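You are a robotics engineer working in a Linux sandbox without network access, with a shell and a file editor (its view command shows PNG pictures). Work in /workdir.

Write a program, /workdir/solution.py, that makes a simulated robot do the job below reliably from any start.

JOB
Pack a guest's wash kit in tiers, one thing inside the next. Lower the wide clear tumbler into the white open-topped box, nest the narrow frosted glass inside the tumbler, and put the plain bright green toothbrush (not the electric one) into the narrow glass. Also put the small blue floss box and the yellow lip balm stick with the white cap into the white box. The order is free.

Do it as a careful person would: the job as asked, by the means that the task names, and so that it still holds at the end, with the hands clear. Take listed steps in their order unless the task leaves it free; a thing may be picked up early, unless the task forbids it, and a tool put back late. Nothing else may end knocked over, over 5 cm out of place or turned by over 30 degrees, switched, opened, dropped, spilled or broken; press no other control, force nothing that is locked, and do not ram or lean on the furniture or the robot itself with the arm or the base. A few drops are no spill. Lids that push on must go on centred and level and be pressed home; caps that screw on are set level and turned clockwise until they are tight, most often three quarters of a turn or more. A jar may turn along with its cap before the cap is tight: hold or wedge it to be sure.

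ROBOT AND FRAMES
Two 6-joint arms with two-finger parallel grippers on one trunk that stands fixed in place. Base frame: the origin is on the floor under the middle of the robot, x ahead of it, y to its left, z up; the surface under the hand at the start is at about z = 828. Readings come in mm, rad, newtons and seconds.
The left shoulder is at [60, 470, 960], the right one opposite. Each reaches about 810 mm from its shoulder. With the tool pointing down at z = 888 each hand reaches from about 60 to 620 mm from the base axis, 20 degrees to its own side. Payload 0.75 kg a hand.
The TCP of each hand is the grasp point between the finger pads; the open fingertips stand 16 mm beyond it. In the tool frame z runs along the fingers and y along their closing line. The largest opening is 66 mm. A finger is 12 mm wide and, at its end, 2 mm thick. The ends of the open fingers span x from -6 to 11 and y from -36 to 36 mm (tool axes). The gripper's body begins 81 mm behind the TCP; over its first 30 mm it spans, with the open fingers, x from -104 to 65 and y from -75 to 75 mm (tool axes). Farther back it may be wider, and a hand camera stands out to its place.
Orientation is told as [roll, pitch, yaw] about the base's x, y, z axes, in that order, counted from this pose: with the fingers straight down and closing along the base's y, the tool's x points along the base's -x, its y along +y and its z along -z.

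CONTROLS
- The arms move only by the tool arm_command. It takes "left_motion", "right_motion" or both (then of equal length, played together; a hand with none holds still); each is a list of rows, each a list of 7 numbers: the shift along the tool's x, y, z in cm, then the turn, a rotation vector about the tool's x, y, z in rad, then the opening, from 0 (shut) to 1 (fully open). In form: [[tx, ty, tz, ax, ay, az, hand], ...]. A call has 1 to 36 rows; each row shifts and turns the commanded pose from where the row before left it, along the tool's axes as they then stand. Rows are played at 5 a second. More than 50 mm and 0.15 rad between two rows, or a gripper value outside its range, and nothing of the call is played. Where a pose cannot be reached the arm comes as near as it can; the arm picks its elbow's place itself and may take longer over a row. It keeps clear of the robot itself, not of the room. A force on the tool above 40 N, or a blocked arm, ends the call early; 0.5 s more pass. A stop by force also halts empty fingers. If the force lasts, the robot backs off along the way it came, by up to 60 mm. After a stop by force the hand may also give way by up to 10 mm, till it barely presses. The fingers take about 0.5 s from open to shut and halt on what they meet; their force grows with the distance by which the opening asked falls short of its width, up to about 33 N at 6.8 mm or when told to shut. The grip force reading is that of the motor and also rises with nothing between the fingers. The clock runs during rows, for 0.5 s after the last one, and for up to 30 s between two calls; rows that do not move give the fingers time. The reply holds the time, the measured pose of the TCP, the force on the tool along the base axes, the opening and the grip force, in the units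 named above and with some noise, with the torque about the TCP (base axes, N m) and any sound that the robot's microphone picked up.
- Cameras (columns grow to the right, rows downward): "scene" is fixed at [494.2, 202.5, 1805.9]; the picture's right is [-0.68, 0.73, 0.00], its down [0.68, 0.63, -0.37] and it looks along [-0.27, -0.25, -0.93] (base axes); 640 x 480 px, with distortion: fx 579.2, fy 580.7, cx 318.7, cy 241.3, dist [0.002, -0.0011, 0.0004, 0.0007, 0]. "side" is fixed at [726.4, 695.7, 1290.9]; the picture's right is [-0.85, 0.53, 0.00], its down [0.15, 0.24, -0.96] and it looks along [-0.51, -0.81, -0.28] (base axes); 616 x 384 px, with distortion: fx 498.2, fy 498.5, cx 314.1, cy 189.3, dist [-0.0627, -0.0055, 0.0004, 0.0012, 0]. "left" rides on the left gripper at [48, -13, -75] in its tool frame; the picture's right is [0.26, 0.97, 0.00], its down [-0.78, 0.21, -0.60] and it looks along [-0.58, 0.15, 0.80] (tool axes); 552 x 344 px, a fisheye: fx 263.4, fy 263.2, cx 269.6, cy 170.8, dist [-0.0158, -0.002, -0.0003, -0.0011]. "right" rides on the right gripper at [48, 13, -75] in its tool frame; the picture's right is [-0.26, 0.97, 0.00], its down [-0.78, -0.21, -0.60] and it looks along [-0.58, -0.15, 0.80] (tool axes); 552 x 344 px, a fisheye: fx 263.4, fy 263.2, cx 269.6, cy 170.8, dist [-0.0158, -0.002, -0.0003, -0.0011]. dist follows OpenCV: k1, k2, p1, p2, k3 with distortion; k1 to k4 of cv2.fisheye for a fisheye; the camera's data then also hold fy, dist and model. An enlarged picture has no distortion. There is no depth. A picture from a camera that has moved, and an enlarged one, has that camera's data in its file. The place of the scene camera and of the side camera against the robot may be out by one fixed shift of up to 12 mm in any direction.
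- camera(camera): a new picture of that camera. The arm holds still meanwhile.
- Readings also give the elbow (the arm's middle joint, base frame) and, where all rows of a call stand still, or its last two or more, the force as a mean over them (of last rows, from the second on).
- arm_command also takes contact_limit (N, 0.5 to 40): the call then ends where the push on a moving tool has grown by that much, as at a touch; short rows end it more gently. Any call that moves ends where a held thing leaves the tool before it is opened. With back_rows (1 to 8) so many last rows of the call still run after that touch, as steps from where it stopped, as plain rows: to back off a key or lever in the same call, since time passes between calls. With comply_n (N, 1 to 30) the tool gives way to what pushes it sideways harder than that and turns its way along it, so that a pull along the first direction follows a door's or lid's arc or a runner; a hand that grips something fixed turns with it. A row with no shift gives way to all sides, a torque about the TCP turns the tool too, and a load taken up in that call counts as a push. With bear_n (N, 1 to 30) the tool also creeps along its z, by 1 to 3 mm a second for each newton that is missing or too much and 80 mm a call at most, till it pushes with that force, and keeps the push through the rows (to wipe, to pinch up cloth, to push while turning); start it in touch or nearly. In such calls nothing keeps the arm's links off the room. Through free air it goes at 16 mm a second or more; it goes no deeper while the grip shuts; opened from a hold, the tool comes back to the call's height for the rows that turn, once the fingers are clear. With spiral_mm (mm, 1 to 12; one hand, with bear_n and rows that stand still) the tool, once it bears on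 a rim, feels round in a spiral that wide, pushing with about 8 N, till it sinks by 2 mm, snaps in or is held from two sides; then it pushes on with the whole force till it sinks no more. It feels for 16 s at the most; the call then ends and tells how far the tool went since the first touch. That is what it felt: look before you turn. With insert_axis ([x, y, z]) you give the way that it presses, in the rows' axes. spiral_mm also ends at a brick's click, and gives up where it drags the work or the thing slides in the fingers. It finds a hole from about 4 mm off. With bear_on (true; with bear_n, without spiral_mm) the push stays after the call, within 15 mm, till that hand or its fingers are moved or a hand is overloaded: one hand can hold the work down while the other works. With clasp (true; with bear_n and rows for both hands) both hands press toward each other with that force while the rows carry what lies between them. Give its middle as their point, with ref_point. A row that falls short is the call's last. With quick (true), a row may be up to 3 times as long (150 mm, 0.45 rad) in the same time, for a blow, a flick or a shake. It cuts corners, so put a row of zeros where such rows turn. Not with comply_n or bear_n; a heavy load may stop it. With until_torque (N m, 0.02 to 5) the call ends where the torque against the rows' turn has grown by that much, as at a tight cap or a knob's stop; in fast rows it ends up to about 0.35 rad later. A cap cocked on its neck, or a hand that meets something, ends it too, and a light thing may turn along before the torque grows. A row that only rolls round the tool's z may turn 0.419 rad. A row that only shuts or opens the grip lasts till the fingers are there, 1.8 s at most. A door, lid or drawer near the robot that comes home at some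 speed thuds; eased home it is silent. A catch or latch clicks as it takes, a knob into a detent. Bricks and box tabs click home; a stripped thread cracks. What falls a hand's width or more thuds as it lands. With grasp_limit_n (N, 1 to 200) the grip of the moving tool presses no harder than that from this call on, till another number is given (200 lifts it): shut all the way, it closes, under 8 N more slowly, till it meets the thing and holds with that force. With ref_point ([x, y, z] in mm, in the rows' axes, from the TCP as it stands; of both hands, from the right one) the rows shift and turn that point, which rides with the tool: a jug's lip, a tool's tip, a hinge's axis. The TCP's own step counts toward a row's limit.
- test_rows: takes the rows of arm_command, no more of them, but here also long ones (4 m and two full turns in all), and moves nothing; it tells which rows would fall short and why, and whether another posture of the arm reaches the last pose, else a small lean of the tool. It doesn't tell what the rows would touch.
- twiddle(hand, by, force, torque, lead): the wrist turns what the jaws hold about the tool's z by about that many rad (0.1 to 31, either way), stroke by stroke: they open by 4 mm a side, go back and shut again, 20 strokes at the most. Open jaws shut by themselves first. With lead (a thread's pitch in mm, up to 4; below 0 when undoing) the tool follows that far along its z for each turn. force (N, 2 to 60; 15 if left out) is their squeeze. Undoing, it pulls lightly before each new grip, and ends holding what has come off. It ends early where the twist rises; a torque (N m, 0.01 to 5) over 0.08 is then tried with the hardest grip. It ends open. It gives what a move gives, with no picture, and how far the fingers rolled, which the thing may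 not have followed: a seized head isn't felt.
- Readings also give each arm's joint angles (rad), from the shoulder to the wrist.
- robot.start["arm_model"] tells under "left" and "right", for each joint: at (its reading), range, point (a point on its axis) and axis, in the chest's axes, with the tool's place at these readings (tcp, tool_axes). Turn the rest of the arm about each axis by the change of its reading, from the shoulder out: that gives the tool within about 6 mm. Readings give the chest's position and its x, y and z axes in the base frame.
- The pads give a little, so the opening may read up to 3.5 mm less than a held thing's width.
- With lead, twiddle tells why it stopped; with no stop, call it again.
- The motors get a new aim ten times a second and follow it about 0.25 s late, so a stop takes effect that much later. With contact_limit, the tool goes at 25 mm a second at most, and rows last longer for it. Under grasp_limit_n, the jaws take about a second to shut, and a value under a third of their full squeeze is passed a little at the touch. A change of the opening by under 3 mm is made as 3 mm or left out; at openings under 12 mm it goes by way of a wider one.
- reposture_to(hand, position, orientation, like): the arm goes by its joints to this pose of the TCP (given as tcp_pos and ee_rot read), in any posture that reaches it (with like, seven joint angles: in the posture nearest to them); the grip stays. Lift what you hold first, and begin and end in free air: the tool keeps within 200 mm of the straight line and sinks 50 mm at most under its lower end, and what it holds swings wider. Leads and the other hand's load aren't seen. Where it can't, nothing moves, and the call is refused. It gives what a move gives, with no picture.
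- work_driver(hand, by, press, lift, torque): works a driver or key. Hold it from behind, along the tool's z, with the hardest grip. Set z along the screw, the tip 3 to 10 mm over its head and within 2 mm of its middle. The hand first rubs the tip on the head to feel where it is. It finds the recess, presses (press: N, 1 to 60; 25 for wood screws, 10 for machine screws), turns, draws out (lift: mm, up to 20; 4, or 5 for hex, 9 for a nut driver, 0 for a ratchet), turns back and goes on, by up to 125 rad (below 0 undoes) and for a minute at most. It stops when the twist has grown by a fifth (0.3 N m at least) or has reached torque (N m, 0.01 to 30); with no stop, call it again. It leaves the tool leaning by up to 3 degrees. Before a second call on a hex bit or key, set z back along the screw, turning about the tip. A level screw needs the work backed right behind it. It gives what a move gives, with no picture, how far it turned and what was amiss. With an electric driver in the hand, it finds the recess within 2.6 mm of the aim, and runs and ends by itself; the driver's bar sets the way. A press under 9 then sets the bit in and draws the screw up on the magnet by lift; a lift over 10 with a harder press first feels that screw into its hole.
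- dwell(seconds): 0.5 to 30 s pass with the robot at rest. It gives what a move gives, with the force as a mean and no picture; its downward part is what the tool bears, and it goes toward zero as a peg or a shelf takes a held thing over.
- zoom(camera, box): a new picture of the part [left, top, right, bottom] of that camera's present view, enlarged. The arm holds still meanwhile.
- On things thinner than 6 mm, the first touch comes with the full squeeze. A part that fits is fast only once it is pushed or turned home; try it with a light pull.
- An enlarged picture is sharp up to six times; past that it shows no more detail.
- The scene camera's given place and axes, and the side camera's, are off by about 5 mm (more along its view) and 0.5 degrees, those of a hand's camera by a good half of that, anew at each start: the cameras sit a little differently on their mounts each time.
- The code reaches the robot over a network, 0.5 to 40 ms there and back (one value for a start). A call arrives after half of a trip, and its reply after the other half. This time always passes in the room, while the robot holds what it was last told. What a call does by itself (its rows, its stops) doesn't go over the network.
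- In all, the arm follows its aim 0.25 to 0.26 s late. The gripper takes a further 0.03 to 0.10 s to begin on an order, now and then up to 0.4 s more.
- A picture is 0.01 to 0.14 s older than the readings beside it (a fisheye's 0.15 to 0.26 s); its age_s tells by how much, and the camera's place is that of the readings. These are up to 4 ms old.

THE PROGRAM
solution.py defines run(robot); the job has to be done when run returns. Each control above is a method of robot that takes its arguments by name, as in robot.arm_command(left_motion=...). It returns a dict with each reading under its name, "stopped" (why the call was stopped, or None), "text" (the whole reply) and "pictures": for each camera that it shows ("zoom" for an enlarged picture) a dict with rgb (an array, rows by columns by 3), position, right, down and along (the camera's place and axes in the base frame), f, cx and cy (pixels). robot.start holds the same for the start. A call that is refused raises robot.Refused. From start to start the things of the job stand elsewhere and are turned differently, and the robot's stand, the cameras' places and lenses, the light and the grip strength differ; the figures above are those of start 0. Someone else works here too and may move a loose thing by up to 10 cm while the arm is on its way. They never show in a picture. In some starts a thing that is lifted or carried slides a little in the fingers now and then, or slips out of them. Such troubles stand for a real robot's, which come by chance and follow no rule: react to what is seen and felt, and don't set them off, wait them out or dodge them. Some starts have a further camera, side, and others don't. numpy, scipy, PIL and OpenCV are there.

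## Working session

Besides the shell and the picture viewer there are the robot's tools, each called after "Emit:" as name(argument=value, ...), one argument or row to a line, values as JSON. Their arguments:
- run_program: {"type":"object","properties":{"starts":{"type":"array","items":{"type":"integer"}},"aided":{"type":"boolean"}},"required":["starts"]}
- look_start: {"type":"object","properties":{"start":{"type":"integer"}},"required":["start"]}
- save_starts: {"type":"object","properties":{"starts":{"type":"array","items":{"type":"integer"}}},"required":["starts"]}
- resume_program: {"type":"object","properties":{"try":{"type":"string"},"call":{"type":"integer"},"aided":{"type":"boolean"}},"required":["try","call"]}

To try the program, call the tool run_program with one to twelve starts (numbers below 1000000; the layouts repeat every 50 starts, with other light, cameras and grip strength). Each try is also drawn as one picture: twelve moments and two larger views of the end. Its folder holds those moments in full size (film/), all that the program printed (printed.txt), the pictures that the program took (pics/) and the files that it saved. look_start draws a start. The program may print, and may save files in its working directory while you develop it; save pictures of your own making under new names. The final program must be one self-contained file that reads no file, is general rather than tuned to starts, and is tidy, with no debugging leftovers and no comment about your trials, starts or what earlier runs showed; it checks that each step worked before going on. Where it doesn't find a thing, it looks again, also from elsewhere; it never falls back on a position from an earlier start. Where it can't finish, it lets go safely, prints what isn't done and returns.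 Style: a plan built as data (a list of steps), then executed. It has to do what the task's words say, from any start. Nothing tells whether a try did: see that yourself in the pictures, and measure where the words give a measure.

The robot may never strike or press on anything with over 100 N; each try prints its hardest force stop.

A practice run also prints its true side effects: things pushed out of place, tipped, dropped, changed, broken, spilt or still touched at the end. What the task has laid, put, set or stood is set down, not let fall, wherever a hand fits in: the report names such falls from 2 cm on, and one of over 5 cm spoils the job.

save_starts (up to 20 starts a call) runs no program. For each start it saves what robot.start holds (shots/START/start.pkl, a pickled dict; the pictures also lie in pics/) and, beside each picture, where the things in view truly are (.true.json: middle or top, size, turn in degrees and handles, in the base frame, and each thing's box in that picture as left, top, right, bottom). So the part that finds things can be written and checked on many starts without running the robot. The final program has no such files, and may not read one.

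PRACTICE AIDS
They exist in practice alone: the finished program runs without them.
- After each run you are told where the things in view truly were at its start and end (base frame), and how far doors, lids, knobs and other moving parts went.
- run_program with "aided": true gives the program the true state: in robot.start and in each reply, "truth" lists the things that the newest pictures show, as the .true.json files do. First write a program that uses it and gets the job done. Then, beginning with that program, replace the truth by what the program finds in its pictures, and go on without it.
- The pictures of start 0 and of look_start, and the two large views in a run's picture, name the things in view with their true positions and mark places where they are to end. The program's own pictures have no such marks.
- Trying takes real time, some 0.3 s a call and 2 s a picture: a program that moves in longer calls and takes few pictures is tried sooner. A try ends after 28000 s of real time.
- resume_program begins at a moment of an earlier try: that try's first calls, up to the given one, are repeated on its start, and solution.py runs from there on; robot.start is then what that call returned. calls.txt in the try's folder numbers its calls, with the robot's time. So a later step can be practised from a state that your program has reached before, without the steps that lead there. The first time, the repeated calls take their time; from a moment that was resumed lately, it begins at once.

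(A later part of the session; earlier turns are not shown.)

```bash
cd /workdir; cat src/p8*.py
```

```text
# ---------------------------------------------------------------- looking

SEARCH = (180, -440), (780, 540)
SIDE = {"left": 1, "right": -1}
UNSEEN = Sighting(0.0, 0.0, 0, 0.0, 0.0)


def parked(hand):
    return shift(300, 480 * SIDE[hand], 1140) @ pointing(0)


def lookouts(hand):
    """Poses from which a hand's camera sees the counter, each from another side."""
    side = SIDE[hand]
    return [shift(x, y * side, z) @ pointing(yaw * side * DEG, lean * DEG) @ spin(X, roll * side * DEG) for x, y, z, yaw, lean, roll
            in ((300, 250, 1130, -45, 0, 0), (300, 40, 1100, 5, -5, 10), (440, 200, 1100, -80, 5, 15), (320, 330, 1120, 0, -10, 0))]


def on_level(mm, degrees):
    """The doubt about a thing that rests on a known level."""
    return spread((mm, mm, 0), (0, 0, degrees))


class Eyes:
    """Keeps the belief true to the pictures."""

    def __init__(self, robot, belief, counter):
        self.robot, self.belief, self.counter, self.scene = robot, belief, counter, None
        for hand in HANDS:
            belief.fit(belief.take(hand, robot.start["pictures"][hand]), ["fingers"])

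    def view(self, camera):
        view = self.belief.take(camera, self.robot.camera(camera=camera)["pictures"][camera])
        if camera == "scene":
            self.scene = view
        return view

    def zoom(self, name, pose):
        """An enlarged scene picture of a thing at this pose, or None where that lies outside the view."""
        scene, kind = self.scene, KINDS[name]
        point = apply(invert(self.belief.eye(scene)), (pose @ kind.middle)[None, :3, 3])[0]
        pixel, size = scene.project(point), np.array([scene.width, scene.height])
        if not scene.shows(pixel, -15):
            return None
        half = size / size[0] * max(54, 1.4 * (kind.radius + 30) * scene.lens["f"] / point[Z])
        middle = np.clip(pixel, half, size - half)
        box = [int(v) for v in (*(middle - half), *(middle + half))]
        return self.belief.take("scene", self.robot.zoom(camera="scene", box=box)["pictures"]["zoom"])

    def search(self, view, name, kind, low, high):
        """Likely poses of a thing on the counter, where no other thing is."""
        others = apart_from(self.belief.things(), name)
        return [(share, pose) for share, pose in scan(view, self.belief.eye(view), kind, low, high, COUNTER, self.belief.walls(view, name))
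                if share > 0.4 and clearance(BODIES[name], pose[None], others)[0] > -1.5]

    def adopt(self, view, name, poses, support=0.0):
        """Note a thing at that one of the poses which the view bears out best. Returns whether it bears out any."""
        belief = self.belief
        before = best = belief.state()
        for pose in poses:
            if name == "box" and belief.last.get(name, pose)[:3, X] @ pose[:3, X] < 0:    # it keeps the way round that it had
                pose = pose @ spin(Z, np.pi)
            boxed = name != "box" and inside(name, {**belief.things(), name: pose}, "box")
            belief.put(name, shift(z=KINDS["box"].floor * boxed) @ pose, on_level(30, 15), "box" if boxed else None)
            sighting = belief.fit(view, [name], hunt=False)[name]
            if sighting.seen and sighting.support > support:
                best, support = belief.state(), sighting.support
            belief.restore(before)
        belief.restore(best)
        return best is not before

    def likeliest(self, name, kind, low, high):
        """Search the scene picture, and the likely places again in enlarged ones. Returns (share matched, pose, view)."""
        likely, close = self.search(self.scene, name, kind, low, high), []
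        for share, pose in likely[:4]:
            view = self.zoom(name, pose) if share > likely[0][0] - 0.15 else None
            if view:
                middle = (pose @ kind.middle)[:2, 3]
                close += [(*item, view) for item in self.search(view, name, kind, middle - 12, middle + 12)]
        return max(close, key=lambda item: item[0], default=(0, None, None))

    def accept(self, name, share, pose, view, margin=0.0):
        """Adopt a match. A weak one, as of a thing that is partly out of sight, has to fit almost wherever it shows."""
        return share > 0.5 and self.adopt(view, name, [pose], 0.0 if share > KINDS[name].proof + margin else 0.85)

    def find(self, name, low=SEARCH[0], high=SEARCH[1]):
        """Look for a thing with the scene camera. A glass that is not found standing may lie, either way round."""
        if not self.accept(name, *self.likeliest(name, KINDS[name], low, high)) and name == "glass":
            share, pose, view = self.likeliest(name, LYING_GLASS, low, high)
            if share > LYING_GLASS.proof:
                middle = shift(*(pose @ LYING_GLASS.middle)[:3, 3])
                self.adopt(view, name, [pose, middle @ spin(Z, np.pi) @ invert(middle) @ pose], 0.8)

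    def find_from(self, hand):
        """Look for the lost things in a hand's picture. A find counts unless the scene camera sees that place empty."""
        view = self.view(hand)
        self.belief.fit(view, list(self.belief.things()))
        for name in self.belief.lost():
            before, found = self.belief.state(), self.search(view, name, KINDS[name], *SEARCH)
            if found and self.accept(name, *found[0], view, 0.1) and self.closely(name).missing:
                self.belief.restore(before)
        self.counter.add(view, self.belief.eye(view), self.belief.things())

    def refit(self, view, name):
        """How a thing shows in a view, allowing for a nudge."""
        sighting = self.belief.fit(view, [name])[name]
        if not sighting.seen and sighting.clear > 0.25:
            before = self.belief.state()
            self.belief.loosen(name, spread(6, 8) if self.belief.anchors[name].bearer in HANDS else on_level(6, 6))
            second = self.belief.fit(view, [name])[name]
            if second.seen and second.support > 0.7:
                return second
            self.belief.restore(before)
        return sighting

    def closely(self, name):
        """How a thing shows in an enlarged scene picture."""
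        view = self.zoom(name, self.belief.pose(name))
        return self.refit(view, name) if view else UNSEEN

    def tinted(self, name, camera):
        """Whether a thing's colour shows in the mouth of what holds it."""
        holder = self.belief.anchors[name].bearer
        if name not in COLOURS or holder not in KINDS:
            return False
        view, points = self.view(camera), BODIES[holder].points
        mouth = points[points[:, Z] == KINDS[holder].height] * [0.9, 0.9, 1]
        pixels = view.project(apply(invert(self.belief.eye(view)) @ self.belief.pose(holder), mouth))
        mask = cv2.fillConvexPoly(np.zeros_like(view.wood), hull_of(pixels), 1.0)
        return (view.cue_at(COLOURS[name], np.argwhere(mask)[:, ::-1]) > 0.5).sum() > 12

    def audit(self):
        """Take a scene picture and forget the things on the counter that have gone from their places."""
        view, standing = self.view("scene"), self.belief.borne_by(None)
        for name in standing:
            pose = self.belief.pose(name)
            share = view.match(outline_of(name, pose), invert(self.belief.eye(view)) @ pose[None], 2.5)[0]
            if share < 0.6 and self.closely(name).missing:
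                self.belief.forget(name)
        return [name for name in standing if name not in self.belief.anchors]

    def glance(self, hand, *names):
        """Look with a hand's camera, and with the scene camera where in doubt. Returns the things that were seen."""
        view, seen = self.view(hand), []
        for name, first in self.belief.fit(view, list(self.belief.things())).items():
            named, standing = name in names, name in self.belief.borne_by(None)
            doubted = not first.seen or name == "box" if named else standing and first.missing
            second = self.closely(name) if doubted else UNSEEN
            if named and not first.seen and not second.seen and not (standing and second.missing):
                first = self.refit(view, name)
            if first.seen or second.seen:
                seen.append(name)
            elif standing and (second.missing or named and first.missing):
                self.belief.forget(name)
                raise Trouble(f"the {KINDS[name].title} is not where it was")
        return seen


# ---------------------------------------------------------------- the job

ATTEMPTS, FAILURES, SEARCHES = 16, 4, 2    # the most: plans made, failed moves of one thing, vain searches
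CARRYING, FREE = 20.0, 34.0    # mm a row


class Job:
    def __init__(self, robot):
        self.belief, self.counter, self.failures = Belief(robot.start), Counter(), []
        self.eyes, self.planner = Eyes(robot, self.belief, self.counter), Planner(self.belief, self.counter, 0, self.failures)
        self.arms = {hand: Arm(robot, self.belief, hand) for hand in HANDS}
        self.home = None       # where the box stood when it was first taken
        self.held = None       # the move whose thing is in a hand
        self.origin = None     # where that thing was taken from
        self.mapped = False    # whether the hands' cameras have looked over the counter
        self.vain_searches = 0

    def load(self, hand):
        """What a hand carries. The box sags in the fingers, but rights itself as it is set down."""
        arm = self.arms[hand]
        for name in self.belief.borne_by(hand):
            return Load(arm.width, name, invert(self.held.grip) if name == "box" else invert(arm.pose) @ self.belief.pose(name))
        return Load(arm.width)

    def route(self, hand, start, end):
        return self.planner.route(hand, start, end, self.belief.things(), self.load(hand))[1]

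    def travel(self, hand, pose, *watched):
        """Go to a pose by a clear way, with a look at the watched things shortly before it."""
        arm = self.arms[hand]
        path, pace = self.route(hand, arm.pose, pose), CARRYING if self.belief.borne_by(hand) else FREE
        if path is None:
            raise Trouble(f"the {hand} hand has no clear way")
        left = np.linalg.norm(self.belief.tool(hand, arm.model.forward(path))[:, :3, 3] - pose[:3, 3], axis=1)
        split = np.argmax(left < 60)
        if watched and left[0] > 100:
            arm.follow(path[:split], pace)
            self.eyes.glance(hand, *watched)
            path = path[split:]
        arm.follow(path, pace)

    def carry_low(self, hand, pose):
        """Take the held thing toward a higher pose just above the counter, where a fall does least harm."""
        arm = self.arms[hand]
        path = self.planner.low_way(hand, arm.pose, pose, self.belief.things(), self.load(hand))
        for count in range(len(path), 5, -3):
            if self.route(hand, self.belief.tool(hand, arm.model.forward(path[count - 1])), pose) is not None:
                arm.follow(path[:count], CARRYING)
                self.check_hold()
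                return self.watch()

    def park(self, *hands):
        for hand in hands:
            if not self.belief.borne_by(hand) and np.linalg.norm((self.arms[hand].pose - parked(hand))[:3, 3]) > 50:
                self.travel(hand, parked(hand))

    def look_from(self, hand, pose):
        self.park(*set(HANDS) - {hand})
        if self.arms[hand].opening < WIDEST:
            self.arms[hand].set_fingers(WIDEST)
        self.travel(hand, pose)

    def look_over(self):
        """Find with the scene camera the things whose places are not known."""
        self.eyes.audit()
        for name in self.belief.lost():
            self.eyes.find(name)
        self.counter.add(self.eyes.scene, self.belief.eye(self.eyes.scene), self.belief.things())

    def survey(self):
        """Find every thing, first with the scene camera and then with the hands'. The first survey also maps the counter."""
        belief = self.belief
        self.park(*HANDS)
        self.look_over()
        if self.held and belief.lost():
            self.eyes.find_from(self.held.hand)
        if self.held and belief.lost() and self.held.name != "box":    # the loaded arm may hide it
            self.travel(self.held.hand, shift(z=KINDS["box"].height + OVER) @ self.origin @ self.held.grip)
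            self.look_over()
            self.eyes.find_from(self.held.hand)
        if not self.held and self.vain_searches < SEARCHES:
            near = [(*belief.last[name][:2, 3] + offset, COUNTER + 370) for name in belief.lost() if name in belief.last
                    for offset in ((-60, 60), (-60, -60))]
            usual = [(hand, pose) for hand in HANDS for pose in lookouts(hand)]
            for hand, pose in [*self.planner.vantages(near, belief.things()), *usual]:
                if not self.mapped or belief.lost():
                    self.look_from(hand, pose)
                    self.eyes.find_from(hand)
            self.park(*HANDS)
            self.mapped, self.vain_searches = True, self.vain_searches + bool(belief.lost())

    def watch(self):
        for name in self.eyes.audit():
            raise Trouble(f"the {KINDS[name].title} is not where it was")

    def pick(self, move):
        """Take a thing, lift it, and make sure that it came along."""
        arm, belief, name = self.arms[move.hand], self.belief, move.name

        def above(z):
            return shift(z=z) @ belief.pose(name) @ move.grip

        rise = rise_of(name, belief.pose(name), belief.things())
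        self.park(*set(HANDS) - {move.hand})
        self.watch()
        arm.set_fingers(move.grips.ready)
        self.travel(move.hand, above(max(rise, LIFT) + 4), name)
        if name == "brush":    # its handle looks the same when it is pushed along
            belief.loosen(name, on_level(12, 2))
        self.eyes.glance(move.hand, name)
        arm.settle(above(max(rise, LIFT) - 3))
        self.eyes.glance(move.hand, name)
        if arm.lower(above(0), 18) > 8:
            raise Trouble(f"the fingers met something above the {KINDS[name].title}")
        arm.settle(above(0))
        self.origin = belief.pose(name)
        if name == "box" and self.home is None:
            self.home = self.origin
        arm.set_fingers(0, grasp_limit_n=move.grips.force)
        if not max(0.8, move.grips.width - 6) < arm.width < move.grips.width + 3.5:
            arm.set_fingers(move.grips.ready)
            belief.forget(name)
            raise Trouble(f"the fingers missed the {KINDS[name].title}")
        belief.put(name, self.origin, spread(2, 3), move.hand)
        self.held = replace(move, grip=invert(self.origin) @ arm.pose)
        arm.glide(shift(z=rise) @ arm.pose)
        self.check_hold()
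        self.eyes.glance(move.hand, name)

    def holds(self):
        return self.arms[self.held.hand].width > max(0.8, self.held.grips.width * 0.6 - 1.5)

    def check_hold(self):
        if not self.holds():
            raise Trouble(f"the {KINDS[self.held.name].title} has left the fingers")

    def aim(self, step):
        """The target for the held thing as it now sits in the fingers, in its holder's frame."""
        hand, things = self.held.hand, self.belief.things()
        grips = replace(self.held.grips, poses=invert(self.load(hand).pose)[None], cost=np.zeros(1))
        targets = step.poses(things)[:, None] @ grips.turns
        cost = self.planner.leaving(step, hand, grips, things)[..., 0] + extent(step_of(invert(self.held.target) @ targets)) / 60
        if not np.isfinite(cost).any():
            raise Trouble(f"there is no room to {step.words}")
        self.held.target = targets[np.unravel_index(cost.argmin(), cost.shape)]
        return invert(self.belief.frame(step.holder)) @ self.held.target

    def place(self, step):
        """Set the held thing down, let go and draw the hand back."""
        move, belief, name = self.held, self.belief, step.name
        arm, watched = self.arms[move.hand], [name] + ["box"] * bool(step.holder)
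        target = self.aim(step)

        def above(z):
            return shift(z=z) @ belief.frame(step.holder) @ target @ invert(self.load(move.hand).pose)

        rise = rise_of(name, move.target, belief.things())
        if step.holder and not inside(name, belief.things(), "box"):
            self.carry_low(move.hand, above(rise + 6))
        try:
            self.travel(move.hand, above(rise + 6), *watched)
        except Overload:
            if name == "box" and self.free_below():
                self.set_down(self.landed(), None)
            raise
        self.watch()
        if name == "box":    # it needs no fine aim, and is too heavy for a stretched arm to draw back in
            return self.set_down(self.landed(), None)
        for _ in range(2):
            belief.loosen(name, spread(1.5, 2))
            self.eyes.glance(move.hand, *watched)
            self.check_hold()
            arm.settle(above(rise), KINDS[name].height * 0.7)
        if step.holder:
            if arm.lower(above(rise - OVER - 14), 10) > 7:
                raise Trouble(f"the {KINDS[name].title} caught on a rim")
            arm.settle(above(rise - OVER - 24))
        self.set_down(above(0), step.holder)

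    def landed(self):
        """The hand's pose once the held thing rests on the counter straight below it."""
        arm = self.arms[self.held.hand]
        pose = arm.pose @ self.load(arm.hand).pose
        return shift(z=resting(self.held.name, pose, None, {})[Z, 3] - pose[Z, 3]) @ arm.pose

    def free_below(self):
        name, things = self.held.name, self.belief.things()
        others = apart_from(things, name, *contents(name, things))
        return clearance(BODIES[name], resting(name, things[name], None, things)[None], others, self.counter)[0] > 0

    def set_down(self, pose, holder):
        """Lower the hand to about this pose, until the held thing bears, and let go."""
        arm, name = self.arms[self.held.hand], self.held.name
        short = arm.lower(shift(z=8) @ pose, 25) + 8
        if short < 15:
            short = arm.lower(shift(z=-8) @ pose, 5, landing=True) - 8
        if short > 30:    # less may mean that it has slid down in the fingers
            raise Trouble(f"the {KINDS[name].title} did not go all the way down")
        self.check_hold()
        self.let_go(holder)

    def let_go(self, holder, fallen=False):
        move, belief = self.held, self.belief
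        arm, name = self.arms[move.hand], move.name
        pose, leaning = resting(name, belief.pose(name), holder, belief.things()), name == "brush" and holder
        arm.set_fingers(WIDEST if leaning else move.grips.loose if holder else move.grips.ready)
        belief.put(name, pose, spread((8, 8, 1), (9, 9, 50)) if leaning else on_level(4, 5), holder)
        self.held = None
        if leaning:    # going up, a finger would lift it by its head
            arm.glide(arm.pose @ shift(z=-65))
        else:
            arm.glide(above_free(arm.pose, belief.things()))
        if name not in self.eyes.glance(move.hand, name) and not self.eyes.tinted(name, move.hand):
            self.park(move.hand)
            self.eyes.view("scene")
            self.confirm(name, fallen)

    def confirm(self, name, fallen=False):
        """Make sure that a thing shows where it was put or, if its holder hides it, that it is not beside that.

        The brush stands out of its holder, so it has to show; and so has a thing that was not felt to land.
        """
        sighting = self.eyes.closely(name)
        if sighting.seen:
            return
        bearer, place = self.belief.anchors[name].bearer, self.belief.pose(name)[:2, 3]
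        self.eyes.find(name, place - 170, place + 170)
        if self.belief.anchors[name].bearer != bearer:
            raise Trouble(f"the {KINDS[name].title} did not stay where it was put")
        if (fallen or name == "brush") and (sighting.missing or name in COLOURS) and not self.shows_inside(name):
            self.belief.forget(name)
            raise Trouble(f"the {KINDS[name].title} does not show where it should be")

    def shows_inside(self, name):
        """Whether a thing's colour shows in its holder, to the scene camera or to a hand's from over the box's corners."""
        shows, things = self.eyes.tinted(name, "scene"), self.belief.things()
        if name in COLOURS and inside(name, things):
            corners = np.stack(combos([-55, 55], [-60, 60], [350 if inside("brush", things) else 270]), 1)
            for hand, pose in self.planner.vantages(apply(things["box"], corners), things):
                if not shows:
                    self.look_from(hand, pose)
                    shows = self.eyes.tinted(name, hand)
            self.park(*HANDS)
        return shows

    def do(self, step):
        move = self.planner.move(step, self.belief.things())
        if move is None:
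            raise Trouble(f"no hand can {step.words}")
        self.failures.append((move.name, move.hand, self.belief.pose(move.name) @ move.grip))
        self.pick(move)
        self.place(step)
        self.failures.pop()

    def back_off(self):
        """After a trouble: open fingers that have lost their hold, and lift the hands clear."""
        belief = self.belief
        if self.held and not self.holds():
            move, things = self.held, belief.things()
            holder = move.step.holder if move.step.holder in things else None
            if holder and inside(move.name, {**things, move.name: resting(move.name, things[move.name], holder, things)}):
                self.let_go(holder, fallen=True)
            else:
                self.held = None
                belief.forget(move.name)
                self.arms[move.hand].set_fingers(min(WIDEST, max(move.grips.loose, self.arms[move.hand].width + 6)))
        for hand, arm in self.arms.items():
            name = self.load(hand).name
            if name:
                pose = belief.pose(name)
                rise = rise_of(name, pose, belief.things())
                if name != "box" and (rise > LIFT or pose[Z, 3] < COUNTER + rise / 2):
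                    arm.glide(shift(z=rise) @ arm.pose)
            elif arm.pose[Z, 3] < COUNTER + 150:
                arm.glide(above_free(arm.pose, belief.things()))

    def unload(self):
        """Stand the held thing on a free place, or put it back while another thing's place is not known."""
        name = self.held.name
        if self.belief.lost() and name != "box" or not stands(self.origin):
            self.held.target = self.origin
            self.held.step = setting(name, self.origin, f"put the {KINDS[name].title} back")
        else:
            self.held.step = self.planner.aside(name, self.belief.things())
        self.place(self.held.step)

    def plan(self):
        """The list of steps that are left, for the things that have been found; failing that, for as many as can be packed."""
        things = self.belief.things()
        if self.belief.lost() and (self.vain_searches < SEARCHES or "box" not in things):
            raise Trouble("not found: " + ", ".join(KINDS[name].title for name in self.belief.lost()))
        failed = [name for name, *_ in self.failures]
        usable = {name for name in things if failed.count(name) < FAILURES or inside(name, things) or name == "box"}
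        todo = [name for name in HOLDERS if not inside(name, things) and usable >= {name, *holders_of(name)}]
        but_one = [[name for name in todo if stuck not in [name, *holders_of(name)]] for stuck in todo[::-1]]
        home = things["box"] if self.home is None else self.home
        for caution, names in [(1, todo)] + [(0, names) for names in [todo, *but_one, []]]:
            plan = Planner(self.belief, self.counter, caution, self.failures).plan(things, home, names)
            if plan is not None:
                return plan
        return []

    def attempt(self):
        """Set right what a trouble has left, then plan what remains and do it. Returns whether there was any step to do."""
        self.back_off()
        self.survey()
        if self.held:
            self.held.retries += 1
            if self.held.retries == 1 and not self.belief.lost():
                self.place(self.held.step)
            else:
                self.unload()
            self.survey()
        plan = self.plan()
        print("Plan:", "; ".join(step.words for step in plan))
        for step in plan:
            self.do(step)
        self.park(*HANDS)
        self.watch()
        for name in self.belief.things():
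            self.confirm(name)
        return bool(plan)

    def withdraw(self):
        """Set down whatever is held, if need be on what lies straight below it, and clear the hands."""
        with contextlib.suppress(Trouble):
            self.back_off()
            if self.held:
                self.unload()
        with contextlib.suppress(Trouble):
            if self.held:
                self.arms[self.held.hand].lower(shift(z=-5) @ self.landed(), 10)
                self.let_go(None)
        with contextlib.suppress(Trouble):
            self.back_off()
            self.park(*HANDS)

    def undone(self):
        things = self.belief.things()
        left = [packing(name, 1).words for name in HOLDERS if not inside(name, things)]
        astray = self.home is not None and not ("box" in things and at_home(things["box"], self.home))
        return left + [homing(self.home).words] if astray else left


def above_free(pose, things):
    """The pose straight above this one at which the fingertips are clear of what stands under them."""
    tops = [(pose_ @ KINDS[name].middle)[Z, 3] * 2 - pose_[Z, 3] for name, pose_ in things.items()
            if np.linalg.norm((pose_ @ KINDS[name].middle)[:2, 3] - pose[:2, 3]) < max(KINDS[name].half) + 25]
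    return shift(z=max([pose[Z, 3] + LIFT] + [top + FINGERTIP + 15 for top in tops]) - pose[Z, 3]) @ pose


def run(robot):
    job = Job(robot)
    for _ in range(ATTEMPTS):
        try:
            if not job.attempt() or not job.undone():
                break
        except (Trouble, robot.Refused) as trouble:
            print("Trouble:", trouble)
    else:
        job.withdraw()
    print("Not done: " + "; ".join(job.undone()) if job.undone() else "The wash kit is packed.")
```

```bash
cd /workdir; cat src/p6*.py
```

```text
# ---------------------------------------------------------------- grips and ways

LIFT, OVER = 35.0, 16.0
SKIM = {"box": 12.0, "tumbler": 17.0, "glass": 17.0, "floss": 20.0, "balm": 20.0, "brush": 30.0}    # how high each is carried
RELAY = 7.0


@dataclass(frozen=True)
class Grips:
    """Ways to hold a thing by a part of one width."""
    poses: np.ndarray    # of the hand in the thing's frame
    cost: np.ndarray
    turns: np.ndarray    # that leave the thing the same
    width: float
    force: float
    ready: float         # the opening to take the thing with

    @property
    def loose(self):
        """The opening to let go with."""
        return max(self.width + 6, 15)

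    def at(self, poses):
        """The hand for each of the thing's poses, each turn and each grip."""
        return poses[:, None, None] @ self.turns[:, None] @ self.poses


def grips_of(name, spots, leans, turns, width, force, ready, best_lean=0.0, past=5.0, frame=UPRIGHT):
    """Grips with the pads at the (x, y, z, yaw, cost) spots of a frame and the fingertips `past` them."""
    index, lean = combos(range(len(spots)), leans)
    x, y, z, yaw, cost = np.array(spots, float)[index.astype(int)].T
    poses = frame @ shift(x, y, z) @ pointing(yaw * DEG, lean * DEG) @ shift(-3.5, 0, past - FINGERTIP)
    clear = clearance(hand_body(ready), poses, [(name, UPRIGHT)]) > 3
    cost = cost + ((np.abs(lean) - best_lean) / 45) ** 2
    return Grips(poses[clear], cost[clear], spin(Z, np.arange(turns) * 2 * np.pi / turns), width, force, ready)


def usual_grips():
    walls = [(0, 48, 0), (0, -48, 0), (73, 0, 90), (-73, 0, 90)]
    slant = np.arange(-60, 61, 10)
    return {
        "box": [grips_of("box", [(x, y, z, yaw + flip, abs(x) / 40 + (z - 104) / 3) for x, y, yaw in walls
                                 for flip in (0, 180) for z in (104, 110)], np.arange(-10, 71, 10), 1, 4, 200, 25)],
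        "tumbler": [grips_of("tumbler", [(0, y, 73, 0, 0) for y in (-38.5, 38.5)], np.arange(-20, 41, 10), 24, 3, 200, 29)],
        "glass": [grips_of("glass", [(0, 0, 89, 0, 0), (0, 0, 95, 0, 0.7)], np.arange(-10, 71, 10), 24, 50, 22, WIDEST)],
        "floss": [grips_of("floss", [(0, 0, 44, 0, 0)], slant, 2, 18, 14, 44),
                  grips_of("floss", [(0, 0, 39, 90, 1)], np.arange(-70, 71, 10), 2, 45, 14, WIDEST, past=4)],
        "balm": [grips_of("balm", [(0, 0, 58, 0, 0)], slant, 24, 18, 14, 44)],
        "brush": [grips_of("brush", [(0, 0, z, 0, 0) for z in (125, 138)], np.r_[-110:-39:10, 40:111:10], 24, 9, 25, 35, 80, 3)],
    }


def fallen_grips():
    face, steep = shift(z=25) @ spin(X, np.pi / 2), np.arange(-30, 31, 15)
    return {
        "glass": [grips_of("glass", [(0, 0, 62, 0, 0)], [-70, -60, -50, 50, 60, 70], 24, 48, 22, WIDEST, 60, 12)],
        "floss": [grips_of("floss", [(0, 0, 0, yaw + flip, 1) for flip in (0, 180)], steep, 2, width, 14, WIDEST, past=3, frame=face)
                  for yaw, width in ((90, 45), (0, 50))],
        "balm": [grips_of("balm", [(0, 0, 40, 0, 1)], np.r_[-120:-74:15, 75:121:15], 24, 18, 14, 38, 90, 3)],
    }


GRIPS, FALLEN_GRIPS = usual_grips(), fallen_grips()


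def holds_for(name, things):
    """Each hand with each set of grips that may suit a thing as it rests."""
    return itertools.product(HANDS, GRIPS[name] + ([] if stands(things[name]) else FALLEN_GRIPS.get(name, [])))


@dataclass
class Step:
    """Set a thing down at one of the targets, given in its holder's frame or, without a holder, on the counter."""
    name: str
    holder: str
    targets: np.ndarray
    costs: np.ndarray
    words: str

    def poses(self, things):
        return things[self.holder] @ self.targets if self.holder else self.targets


def packing(name, end):
    """The step that packs a thing, with the tumbler at this end (1 or -1) of the box."""
    holder = HOLDERS[name]
    if name == "tumbler":
        targets, costs = shift([26.0 * end]), [0]
    elif name == "floss":    # tipped a little, so that its foot goes to a side while the hand stays in the middle
        along, side, high = combos([-43], [-1, 1], [3, 6, 9])
        targets, costs = shift(along * end, 21 * side, high) @ spin(X, 10 * DEG * side), high / 6
    elif name == "balm":
        along, side = combos([-56, -49, -42, -35, -28], [-3, 0, 3])
        targets, costs = shift(along * end, side), 0 * side
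    else:
        targets, costs = shift([0.0]), [0]
    return Step(name, holder, shift(z=KINDS[holder].floor) @ targets, np.array(costs, float),
                f"put the {KINDS[name].title} into the {KINDS[holder].title}")


def setting(name, pose, words):
    return Step(name, None, pose[None], np.zeros(1), words)


def homing(home):
    off, way, yaw = combos([3, 17, 31], np.arange(105, 256, 25) * DEG, np.arange(-18, 19, 9) * DEG)
    targets = shift(off * np.cos(way), off * np.sin(way)) @ home @ spin(Z, yaw)
    return Step("box", None, targets, (off / 28) ** 2 + (yaw / 0.27) ** 2, "put the white box back")


@dataclass
class Move:
    """One hand takes a thing and sets it down at a target."""
    step: Step
    hand: str
    grips: Grips
    grip: np.ndarray     # the hand in the thing's frame as it is taken
    target: np.ndarray
    cost: float
    path: np.ndarray = None
    retries: int = 0

    @property
    def name(self):
        return self.step.name


def inside(name, things, holder=None):
    """Whether a thing's middle is within its holder's walls and its foot is down between them."""
    holder = holder or HOLDERS.get(name)
    if holder not in things or name not in things:
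        return False
    kind, pose = KINDS[holder], invert(things[holder]) @ things[name]
    middle = (pose @ KINDS[name].middle)[:2, 3]
    within = np.hypot(*middle) < kind.half[0] + 2 if kind.round else (np.abs(middle) < kind.half).all()
    return bool(within and -10 < pose[Z, 3] < kind.height / 2)


def holders_of(name):
    return [HOLDERS[name], *holders_of(HOLDERS[name])] if name in HOLDERS else []


def rise_of(name, pose, things):
    """How far a thing at this pose is lifted straight up before it is free."""
    tops = [things[holder][Z, 3] + KINDS[holder].height for holder in holders_of(name) if inside(name, {**things, name: pose}, holder)]
    return max([SKIM[name]] + [top + OVER - pose[Z, 3] for top in tops])


def contents(name, things):
    held = [other for other, holder in HOLDERS.items() if holder == name and inside(other, things)]
    return held + [inner for other in held for inner in contents(other, things)]


def apart_from(things, *names):
    return [(name, pose) for name, pose in things.items() if name not in names]


def tightness(gap, least=2.0):
    return np.where(gap > least, 12 / np.maximum(gap, least), np.inf)


def resting(name, pose, holder, things):
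    """How a thing comes to rest that is let go at this pose."""
    level = things[holder][Z, 3] + KINDS[holder].floor if holder else COUNTER
    if stands(pose):
        return shift(z=level) @ flat(place_of(pose))
    return shift(z=level - apply(pose, BODIES[name].points)[:, Z].min()) @ pose


def after(move, things):
    """Where the things are once a move is made."""
    change = resting(move.name, move.target, move.step.holder, things) @ invert(things[move.name])
    return {**things, **{name: change @ things[name] for name in [move.name] + contents(move.name, things)}}


@dataclass
class Load:
    """What a hand moves with: its opening and, if it holds a thing, that thing's name and pose in the hand."""
    opening: float
    name: str = None
    pose: np.ndarray = None


class Planner:
    """Chooses grips, ways and places. With `caution` at 1 it leaves room for what later pictures will correct."""

    def __init__(self, belief, counter, caution, failures=()):
        self.belief, self.counter, self.caution = belief, counter, caution
        self.failures = failures    # (name, hand, its pose) of the grips that have led to trouble

    def strain(self, hand, poses, rise):
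        """The cost of reaching these poses and the ones `rise` above them."""
        arm = self.belief.arms[hand]
        low, high = (self.belief.joints(hand, shift(z=z) @ poses) for z in (0, rise))
        slack = np.minimum(arm.slack(low), arm.slack(high))
        stretch = np.maximum(arm.EASY_BEND - high[..., 2], 0)
        cost = 0.12 / np.maximum(slack + 0.08, 0.01) + 26 * stretch ** 2 + 150 * np.maximum(stretch - 0.37, 0) ** 2
        return np.where(slack > 0.1 * self.caution - 0.07, cost, np.inf)

    def crowding(self, cost, poses, opening, others, on_counter=True):
        """The cost with that added of what the hand comes close to on its way straight down."""
        gap = np.full(cost.shape, 40.0)
        for z in (0, 12, 30, 55):
            left = np.isfinite(cost) & (gap > 1.2)
            gap[left] = np.minimum(gap[left], clearance(hand_body(opening), shift(z=z) @ poses[left], others,
                                                        self.counter if on_counter else None))
        return cost + tightness(gap, 1.2 + 1.6 * self.caution)

    def taking(self, name, hand, grips, things):
        """The cost of taking a thing by each grip, and the turn for it."""
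        poses = grips.at(things[name][None])[0]
        cost = self.strain(hand, poses, rise_of(name, things[name], things)) + grips.cost
        cost = cost + sum(2.0 * (extent(step_of(invert(pose) @ poses)) < 130) for *who, pose in self.failures if who == [name, hand])
        cost = self.crowding(cost, poses, grips.ready, apart_from(things, name))
        return cost.min(0), cost.argmin(0)

    def leaving(self, step, hand, grips, things, cost=0.0):
        """The cost of setting a thing down, for each of the step's targets, each turn and each grip."""
        targets, others = step.poses(things), apart_from(things, step.name, *contents(step.name, things))
        gap = clearance(BODIES[step.name], shift(z=9) @ targets, others)
        snug = tightness(np.maximum(gap, 0) + 4 if step.holder else gap, 3)
        poses = grips.at(targets)
        cost = cost + (step.costs + snug)[:, None, None] + self.strain(hand, poses, rise_of(step.name, targets[0], things))
        return self.crowding(cost, poses, grips.loose, [item for item in others if not (item[0] in SMALL and inside(item[0], things))])

    def move(self, step, things):
        """The best way for one hand to do a step, or None."""
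        found, name = [], step.name
        for hand, grips in holds_for(name, things):
            take, turn = self.taking(name, hand, grips, things)
            total = self.leaving(step, hand, grips, things, take)
            for n in np.flatnonzero(np.isfinite(total.min((0, 1)))):
                k, t = np.unravel_index(total[..., n].argmin(), total.shape[:2])
                first, target = grips.turns[turn[n]], step.poses(things)[k] @ grips.turns[t]
                found.append(Move(step, hand, grips, first @ grips.poses[n], target @ invert(first), total[k, t, n]))
        best = None
        for move in sorted(found, key=lambda move: move.cost)[:6]:
            if best and best.cost <= move.cost:
                break
            start, end = (shift(z=rise_of(name, pose, things)) @ pose @ move.grip for pose in (things[name], move.target))
            toll, move.path = self.route(move.hand, start, end, things, Load(move.grips.width, name, invert(move.grip)))
            move.cost += toll
            best = move if move.cost < (best.cost if best else np.inf) else best
        return best

    def gaps(self, hand, path, things, load, ends):
        """The room around a hand and its load along a path. Less is asked of it near the lanes above the ends."""
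        poses, name = self.belief.tool(hand, self.belief.arms[hand].forward(path)), load.name
        others = apart_from(things, name, *contents(name, things))
        gaps = clearance(hand_body(round(load.opening)), poses, others, self.counter)
        if name:
            carried = poses @ load.pose
            if name == "box":    # it hangs from one wall
                if carried[:, Z, Z].min() < np.cos(8 * DEG) or np.abs(np.diff(path, axis=0)).max() > 0.4:
                    return np.full(len(path), -np.inf)
                sag = (45 if abs(invert(load.pose)[Y, Y]) < 0.7 else 16) if contents(name, things) else 8
                carried[:, Z, 3] = np.maximum(carried[:, Z, 3] - sag, COUNTER)
            gaps = np.minimum(gaps, clearance(BODIES[name], carried, others, self.counter))
        astray = np.min([extent(step_of(invert(shift(z=poses[:, Z, 3] - T[Z, 3]) @ T) @ poses)) for T in ends], 0)
        return np.where(astray > 8, gaps + np.clip(12 - 0.2 * astray, 0, 12), 40)

    def route(self, hand, start, end, things, load):
        """A clear way from one pose to the other, as (cost, joint readings or None). The box stays as low as it can."""
        is_box, best = load.name == "box", (-np.inf, np.inf, None)
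        for extra in (0, 25, 55, 90, 140, 200):
            for swerve in (0, 45, 90, 135) if is_box else [None]:
                path = self.path(hand, start, end, extra, swerve)
                gap = self.gaps(hand, path, things, load, (start, end)).min()
                merit = min(gap, 24) - (0.07 if load.name else 0.03) * extra - 0.01 * (swerve or 0)
                if gap > 2.0 + 6 * self.caution and merit > best[0]:
                    best = merit, 0.025 * extra + is_box * (0.015 * extra + 16 * (extra > 25)), path
                if gap > 24:
                    return best[1:]
            if is_box and best[2] is not None:
                break
        return best[1:]

    def low_way(self, hand, start, end, things, load):
        """Joint readings that take a load toward a higher pose, just above the counter, as far as there is ample room."""
        arm = self.belief.arms[hand]
        poses = self.belief.tool(hand, arm.forward(np.linspace(*self.belief.joints(hand, np.stack([start, end])), 40)))
        poses[:, Z, 3] = start[Z, 3]
        path = self.belief.joints(hand, poses)
        fine = (self.gaps(hand, path, things, load, [start]) > 28) & (arm.slack(path) > min(0, arm.slack(path[0])) - 0.02)
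        return path[:np.append(fine, False).argmin()]

    def path(self, hand, start, end, extra, swerve):
        """Up, across and down. With a swerve, the hand goes level and straight by way of a point that far before the far end."""
        arm, height = self.belief.arms[hand], max(start[Z, 3], end[Z, 3]) + extra
        lanes = [shift(z=np.linspace(0, height - T[Z, 3], 9)) @ T for T in (start, end)]
        up, down = (self.belief.joints(hand, lane, self.least_bend(hand, lane)) for lane in lanes)
        across = np.linspace(up[-1], down[-1], 40)
        if swerve is not None:
            order = 1 if start[X, 3] < end[X, 3] else -1
            near, far = [lane[-1] for lane in lanes][::order]
            corner = shift(x=-swerve) @ far
            poses = np.vstack([blend(near, corner, np.linspace(0, 1, 30)), blend(corner, far, np.linspace(0, 1, 10))])
            across = self.belief.joints(hand, poses[::order], min(up[-1, 2], down[-1, 2], arm.LEAST_BEND))
        return np.clip(np.vstack([up, across, down[::-1]]), arm.LOW - 0.1, arm.HIGH + 0.07)

    def least_bend(self, hand, lane):
        """On the way up a stretched arm draws in."""
        bend = self.belief.joints(hand, lane[0])[2] + self.belief.mean[self.belief.slot[hand, "joints"]][2]
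        return np.minimum(bend + 0.005 * (lane[:, Z, 3] - lane[0, Z, 3]), Kinematics.LEAST_BEND)

    def vantages(self, places, things):
        """The easiest (hand, pose) for a hand's camera to look down from each of these places that one reaches."""
        yaw, lean = combos(np.arange(0, 360, 15) * DEG, [-20 * DEG, -12 * DEG])
        for place in places:
            poses = [shift(*place) @ pointing(yaw, lean) @ shift(*-self.belief.mount[hand][:3, 3]) for hand in HANDS]
            costs = np.array([self.crowding(self.strain(hand, T, 0), T, WIDEST, things.items()) for hand, T in zip(HANDS, poses)])
            side, best = np.unravel_index(costs.argmin(), costs.shape)
            if np.isfinite(costs[side, best]):
                yield HANDS[side], poses[side][best]

    def spots(self, name, things, upright=True):
        """Free places on the counter for a thing to stand, or to rest as it does now, and the cost of each."""
        pose, kind = things[name], KINDS[name]
        stance = spin(Z, place_of(pose)[2]) if upright else shift(*-(pose @ kind.middle)[:2, 3], -COUNTER) @ pose
        yaws = [0] if kind.round and upright else np.arange(-90, 91, 15 if upright else 30) * DEG
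        places = np.stack(combos(np.arange(240, 641, 20), np.arange(-380, 481, 20), yaws), 1)
        poses = shift(z=COUNTER) @ flat(places) @ stance
        foot = BODIES[name].points[apply(stance, BODIES[name].points)[:, Z] < 6]
        room = self.counter.at(self.counter.room, apply(poses, foot)).min(1)
        places, poses, room = places[room > 8], poses[room > 8], room[room > 8]
        apart = clearance(BODIES[name], poses, apart_from(things, name, *contents(name, things)))
        brink = np.clip(self.counter.front + 130 - places[:, X], 0, None) / (35 if kind.round else 100)
        return poses[apart > 16], (tightness(np.minimum(apart, room + 12)) + brink)[apart > 16]

    def aside(self, name, things, lane=()):
        """The step that sets a thing on any free place that is also clear of the box at the poses of this lane."""
        poses, costs = self.spots(name, things, name != "brush")
        costs = costs + np.linalg.norm(poses[:, :2, 3] - things[name][:2, 3], axis=1) / 100
        free = np.flatnonzero(clearance(BODIES[name], poses, [("box", pose) for pose in lane]) > 28)
        best = free[np.argsort(costs[free])[:150]]
        return Step(name, None, poses[best], costs[best], f"set the {KINDS[name].title} aside")

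    def clearing(self, step, things):
        """Moves that take aside what stands in the box's way and then move the box, or None."""
        load = {name: things[name] for name in ["box", *contents("box", things)]}
        alone, plan, onward = self.move(step, load), [], None
        if alone is None:
            return None
        lane = self.belief.tool(alone.hand, self.belief.arms[alone.hand].forward(alone.path[9:-8:3])) @ invert(alone.grip)
        lane[:, Z, 3] = COUNTER
        for name, pose in apart_from(things, *load):
            if clearance(BODIES["box"], lane[2:], [(name, pose)]).min() < 12 and not (onward and onward.cost < alone.cost + 6):
                aside = self.aside(name, things, lane)
                move = len(aside.targets) and self.move(aside, things)
                if not move:
                    return None
                plan, things = plan + [move], after(move, things)
                onward = self.move(step, things)
        return onward and plan + [onward]

    def relay(self, step, things, upright=True):
        """Moves that do a step by way of a place on the counter, or None."""
        name = step.name
        spots, cost = self.spots(name, things, upright)
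        cost = 2 * cost + sum(np.linalg.norm(spots[:, :2, 3] - T[:2, 3], axis=1) for T in (things[name], step.poses(things)[0])) / 400
        if not upright:    # a thing that lies needs room around it for a leaning hand
            cost += 600 / np.min([BODIES[other].distance(apply(invert(T), (spots @ KINDS[name].middle)[:, :3, 3]))
                                  for other, T in apart_from(things, name)], 0).clip(20, 150)
        there, on = np.full((2, len(spots)), np.inf)
        for hand, grips in holds_for(name, things):
            ends = np.array([self.taking(name, hand, grips, things)[0], self.leaving(step, hand, grips, things, grips.cost).min((0, 1))])
            used = np.isfinite(ends).any(0)
            if used.any():
                turns = grips.turns[::max(1, len(grips.turns) // 12), None]
                strain = self.strain(hand, spots[:, None, None] @ turns @ grips.poses[used], LIFT).min(1)
                there, on = np.minimum([there, on], (strain + ends[:, None, used]).min(2))
        fallen = not upright and name != "brush"
        for spot in distinct(spots, cost + there + (0 if fallen else on), 5):
            move = self.move(setting(name, spot, f"move the {KINDS[name].title} to where it is easier to take"), things)
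            onward = move and self.moves(step, after(move, things), 1 if fallen else 0)
            if onward:
                return [move] + onward
        return None

    def moves(self, step, things, relays=2):
        """One move that does a step, or more where that is easier; or None."""
        move = self.move(step, things)
        if move and move.cost < 13:
            return [move]
        options = [move and [move], step.name == "box" and self.clearing(step, things),
                   relays and self.relay(step, things, step.name != "brush")]
        best = min(filter(None, options), key=price, default=None)
        if best is None and relays > 1 and not stands(things[step.name]) and step.name != "brush":
            return self.relay(step, things, False)
        return best

    def rehearse(self, steps, things, limit):
        """The moves for these steps, or None where there are none under this price."""
        plan = []
        for done, step in enumerate(steps, 1):
            moves = self.moves(step, things)
            if not moves or price(plan + moves) + 7 * (len(steps) - done) > limit:
                return None
            for move in moves:
                plan, things = plan + [move], after(move, things)
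        return plan

    def filling(self, stations, name, end, things):
        """Roughly, the cost of packing a thing while the box stands at each of the stations."""
        step, best = packing(name, end), np.full(len(stations), np.inf)
        model = {"box": UPRIGHT, "tumbler": packing("tumbler", end).targets[0]}
        for grips in GRIPS[name]:
            poses = grips.at(step.poses(model))
            fit = self.crowding(np.zeros(poses.shape[:3]) + step.costs[:, None, None], poses, grips.loose, apart_from(model, name), False)
            k, t, n = np.nonzero(np.isfinite(fit) & (fit == fit.min(0)) & (fit < fit.min() + 3))
            for hand in HANDS if len(n) else ():
                take = np.minimum(self.taking(name, hand, grips, things)[0], RELAY + grips.cost)
                strain = self.strain(hand, stations[:, None] @ poses[k, t, n], rise_of(name, step.poses(model)[0], model))
                best = np.minimum(best, (strain + fit[k, t, n] + take[n]).min(1))
        return best

    def stations(self, things, home, todo):
        """Places for the box to be filled at, the best first, as (pose or None for where it is, the tumbler's end)."""
        poses, base = self.spots("box", things)
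        grips, carry = GRIPS["box"][0], np.full(len(poses), np.inf)
        for hand in HANDS:
            take = np.minimum(self.taking("box", hand, grips, things)[0], RELAY + grips.cost)
            carry = np.minimum(carry, (self.strain(hand, poses[:, None] @ grips.poses, SKIM["box"]) + take).min(1))
        base = np.append(0, base + 4 + 2 * carry + np.linalg.norm(poses[:, :2, 3] - home[:2, 3], axis=1) / 150)
        poses, options = np.concatenate([things["box"][None], poses]), []
        for end in [tumbler_end(things)] if inside("tumbler", things) else (1, -1):
            cost = base.copy()
            for name, count in (("floss", 4000), ("balm", 800), ("tumbler", 500), ("glass", 300)):
                if name in todo:
                    cost[1 + np.argsort(cost[1:])[count:]] = np.inf
                    left = np.isfinite(cost)
                    extra = self.filling(poses[left], name, end, things)
                    if name == "glass":
                        extra = np.minimum(extra, self.filling(home[None], name, end, things) + 1)
                    cost[left] += extra
            options += [(cost[i], i, end) for i in distinct(poses, cost, 8, True)]
        return [(poses[i] if i else None, end) for _, i, end in sorted(options)]

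    def plan(self, things, home, todo):
        """The list of steps that pack these things, or None. The box is filled where the hands reach down into it."""
        best, stations = None, self.stations(things, home, todo) if set(todo) - {"brush"} else [(None, 1)]
        for tried, (station, end) in enumerate(stations, 1):
            fetch = [] if station is None else [setting("box", station, "bring the white box within reach")]
            back = [] if station is None and at_home(things["box"], home) else [homing(home)]
            for late in [("brush",), ("glass", "brush")][:1 + bool(back and "glass" in todo)]:
                steps = (fetch + [packing(name, end) for name in todo if name not in late] + back
                         + [packing(name, end) for name in todo if name in late])
                moves = self.rehearse(steps, things, np.inf if best is None else price(best))
                best = best if moves is None else moves
            if best is not None and tried >= (3 if all(move.cost < 14 for move in best) else 10):
                break
        return best and [move.step for move in best]


def price(moves):
    return sum(move.cost + 4 for move in moves)


def distinct(poses, cost, count, indices=False):
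    """The cheapest few poses that differ clearly from each other."""
    cost, picked = cost.copy(), []
    while len(picked) < count and np.isfinite(cost).any():
        picked.append(cost.argmin())
        change = step_of(invert(poses[picked[-1]]) @ poses) * [1, 1, 1, 100, 100, 100]
        cost[np.linalg.norm(change, axis=1) < 45 + 6 * len(picked)] = np.inf
    return picked if indices else poses[picked]


def tumbler_end(things):
    return 1 if (invert(things["box"]) @ things["tumbler"])[X, 3] > 0 else -1


def at_home(box, home):
    x, y, yaw = place_of(invert(home) @ box)
    return np.hypot(x, y) < 41 and abs(yaw) < 24 * DEG
```

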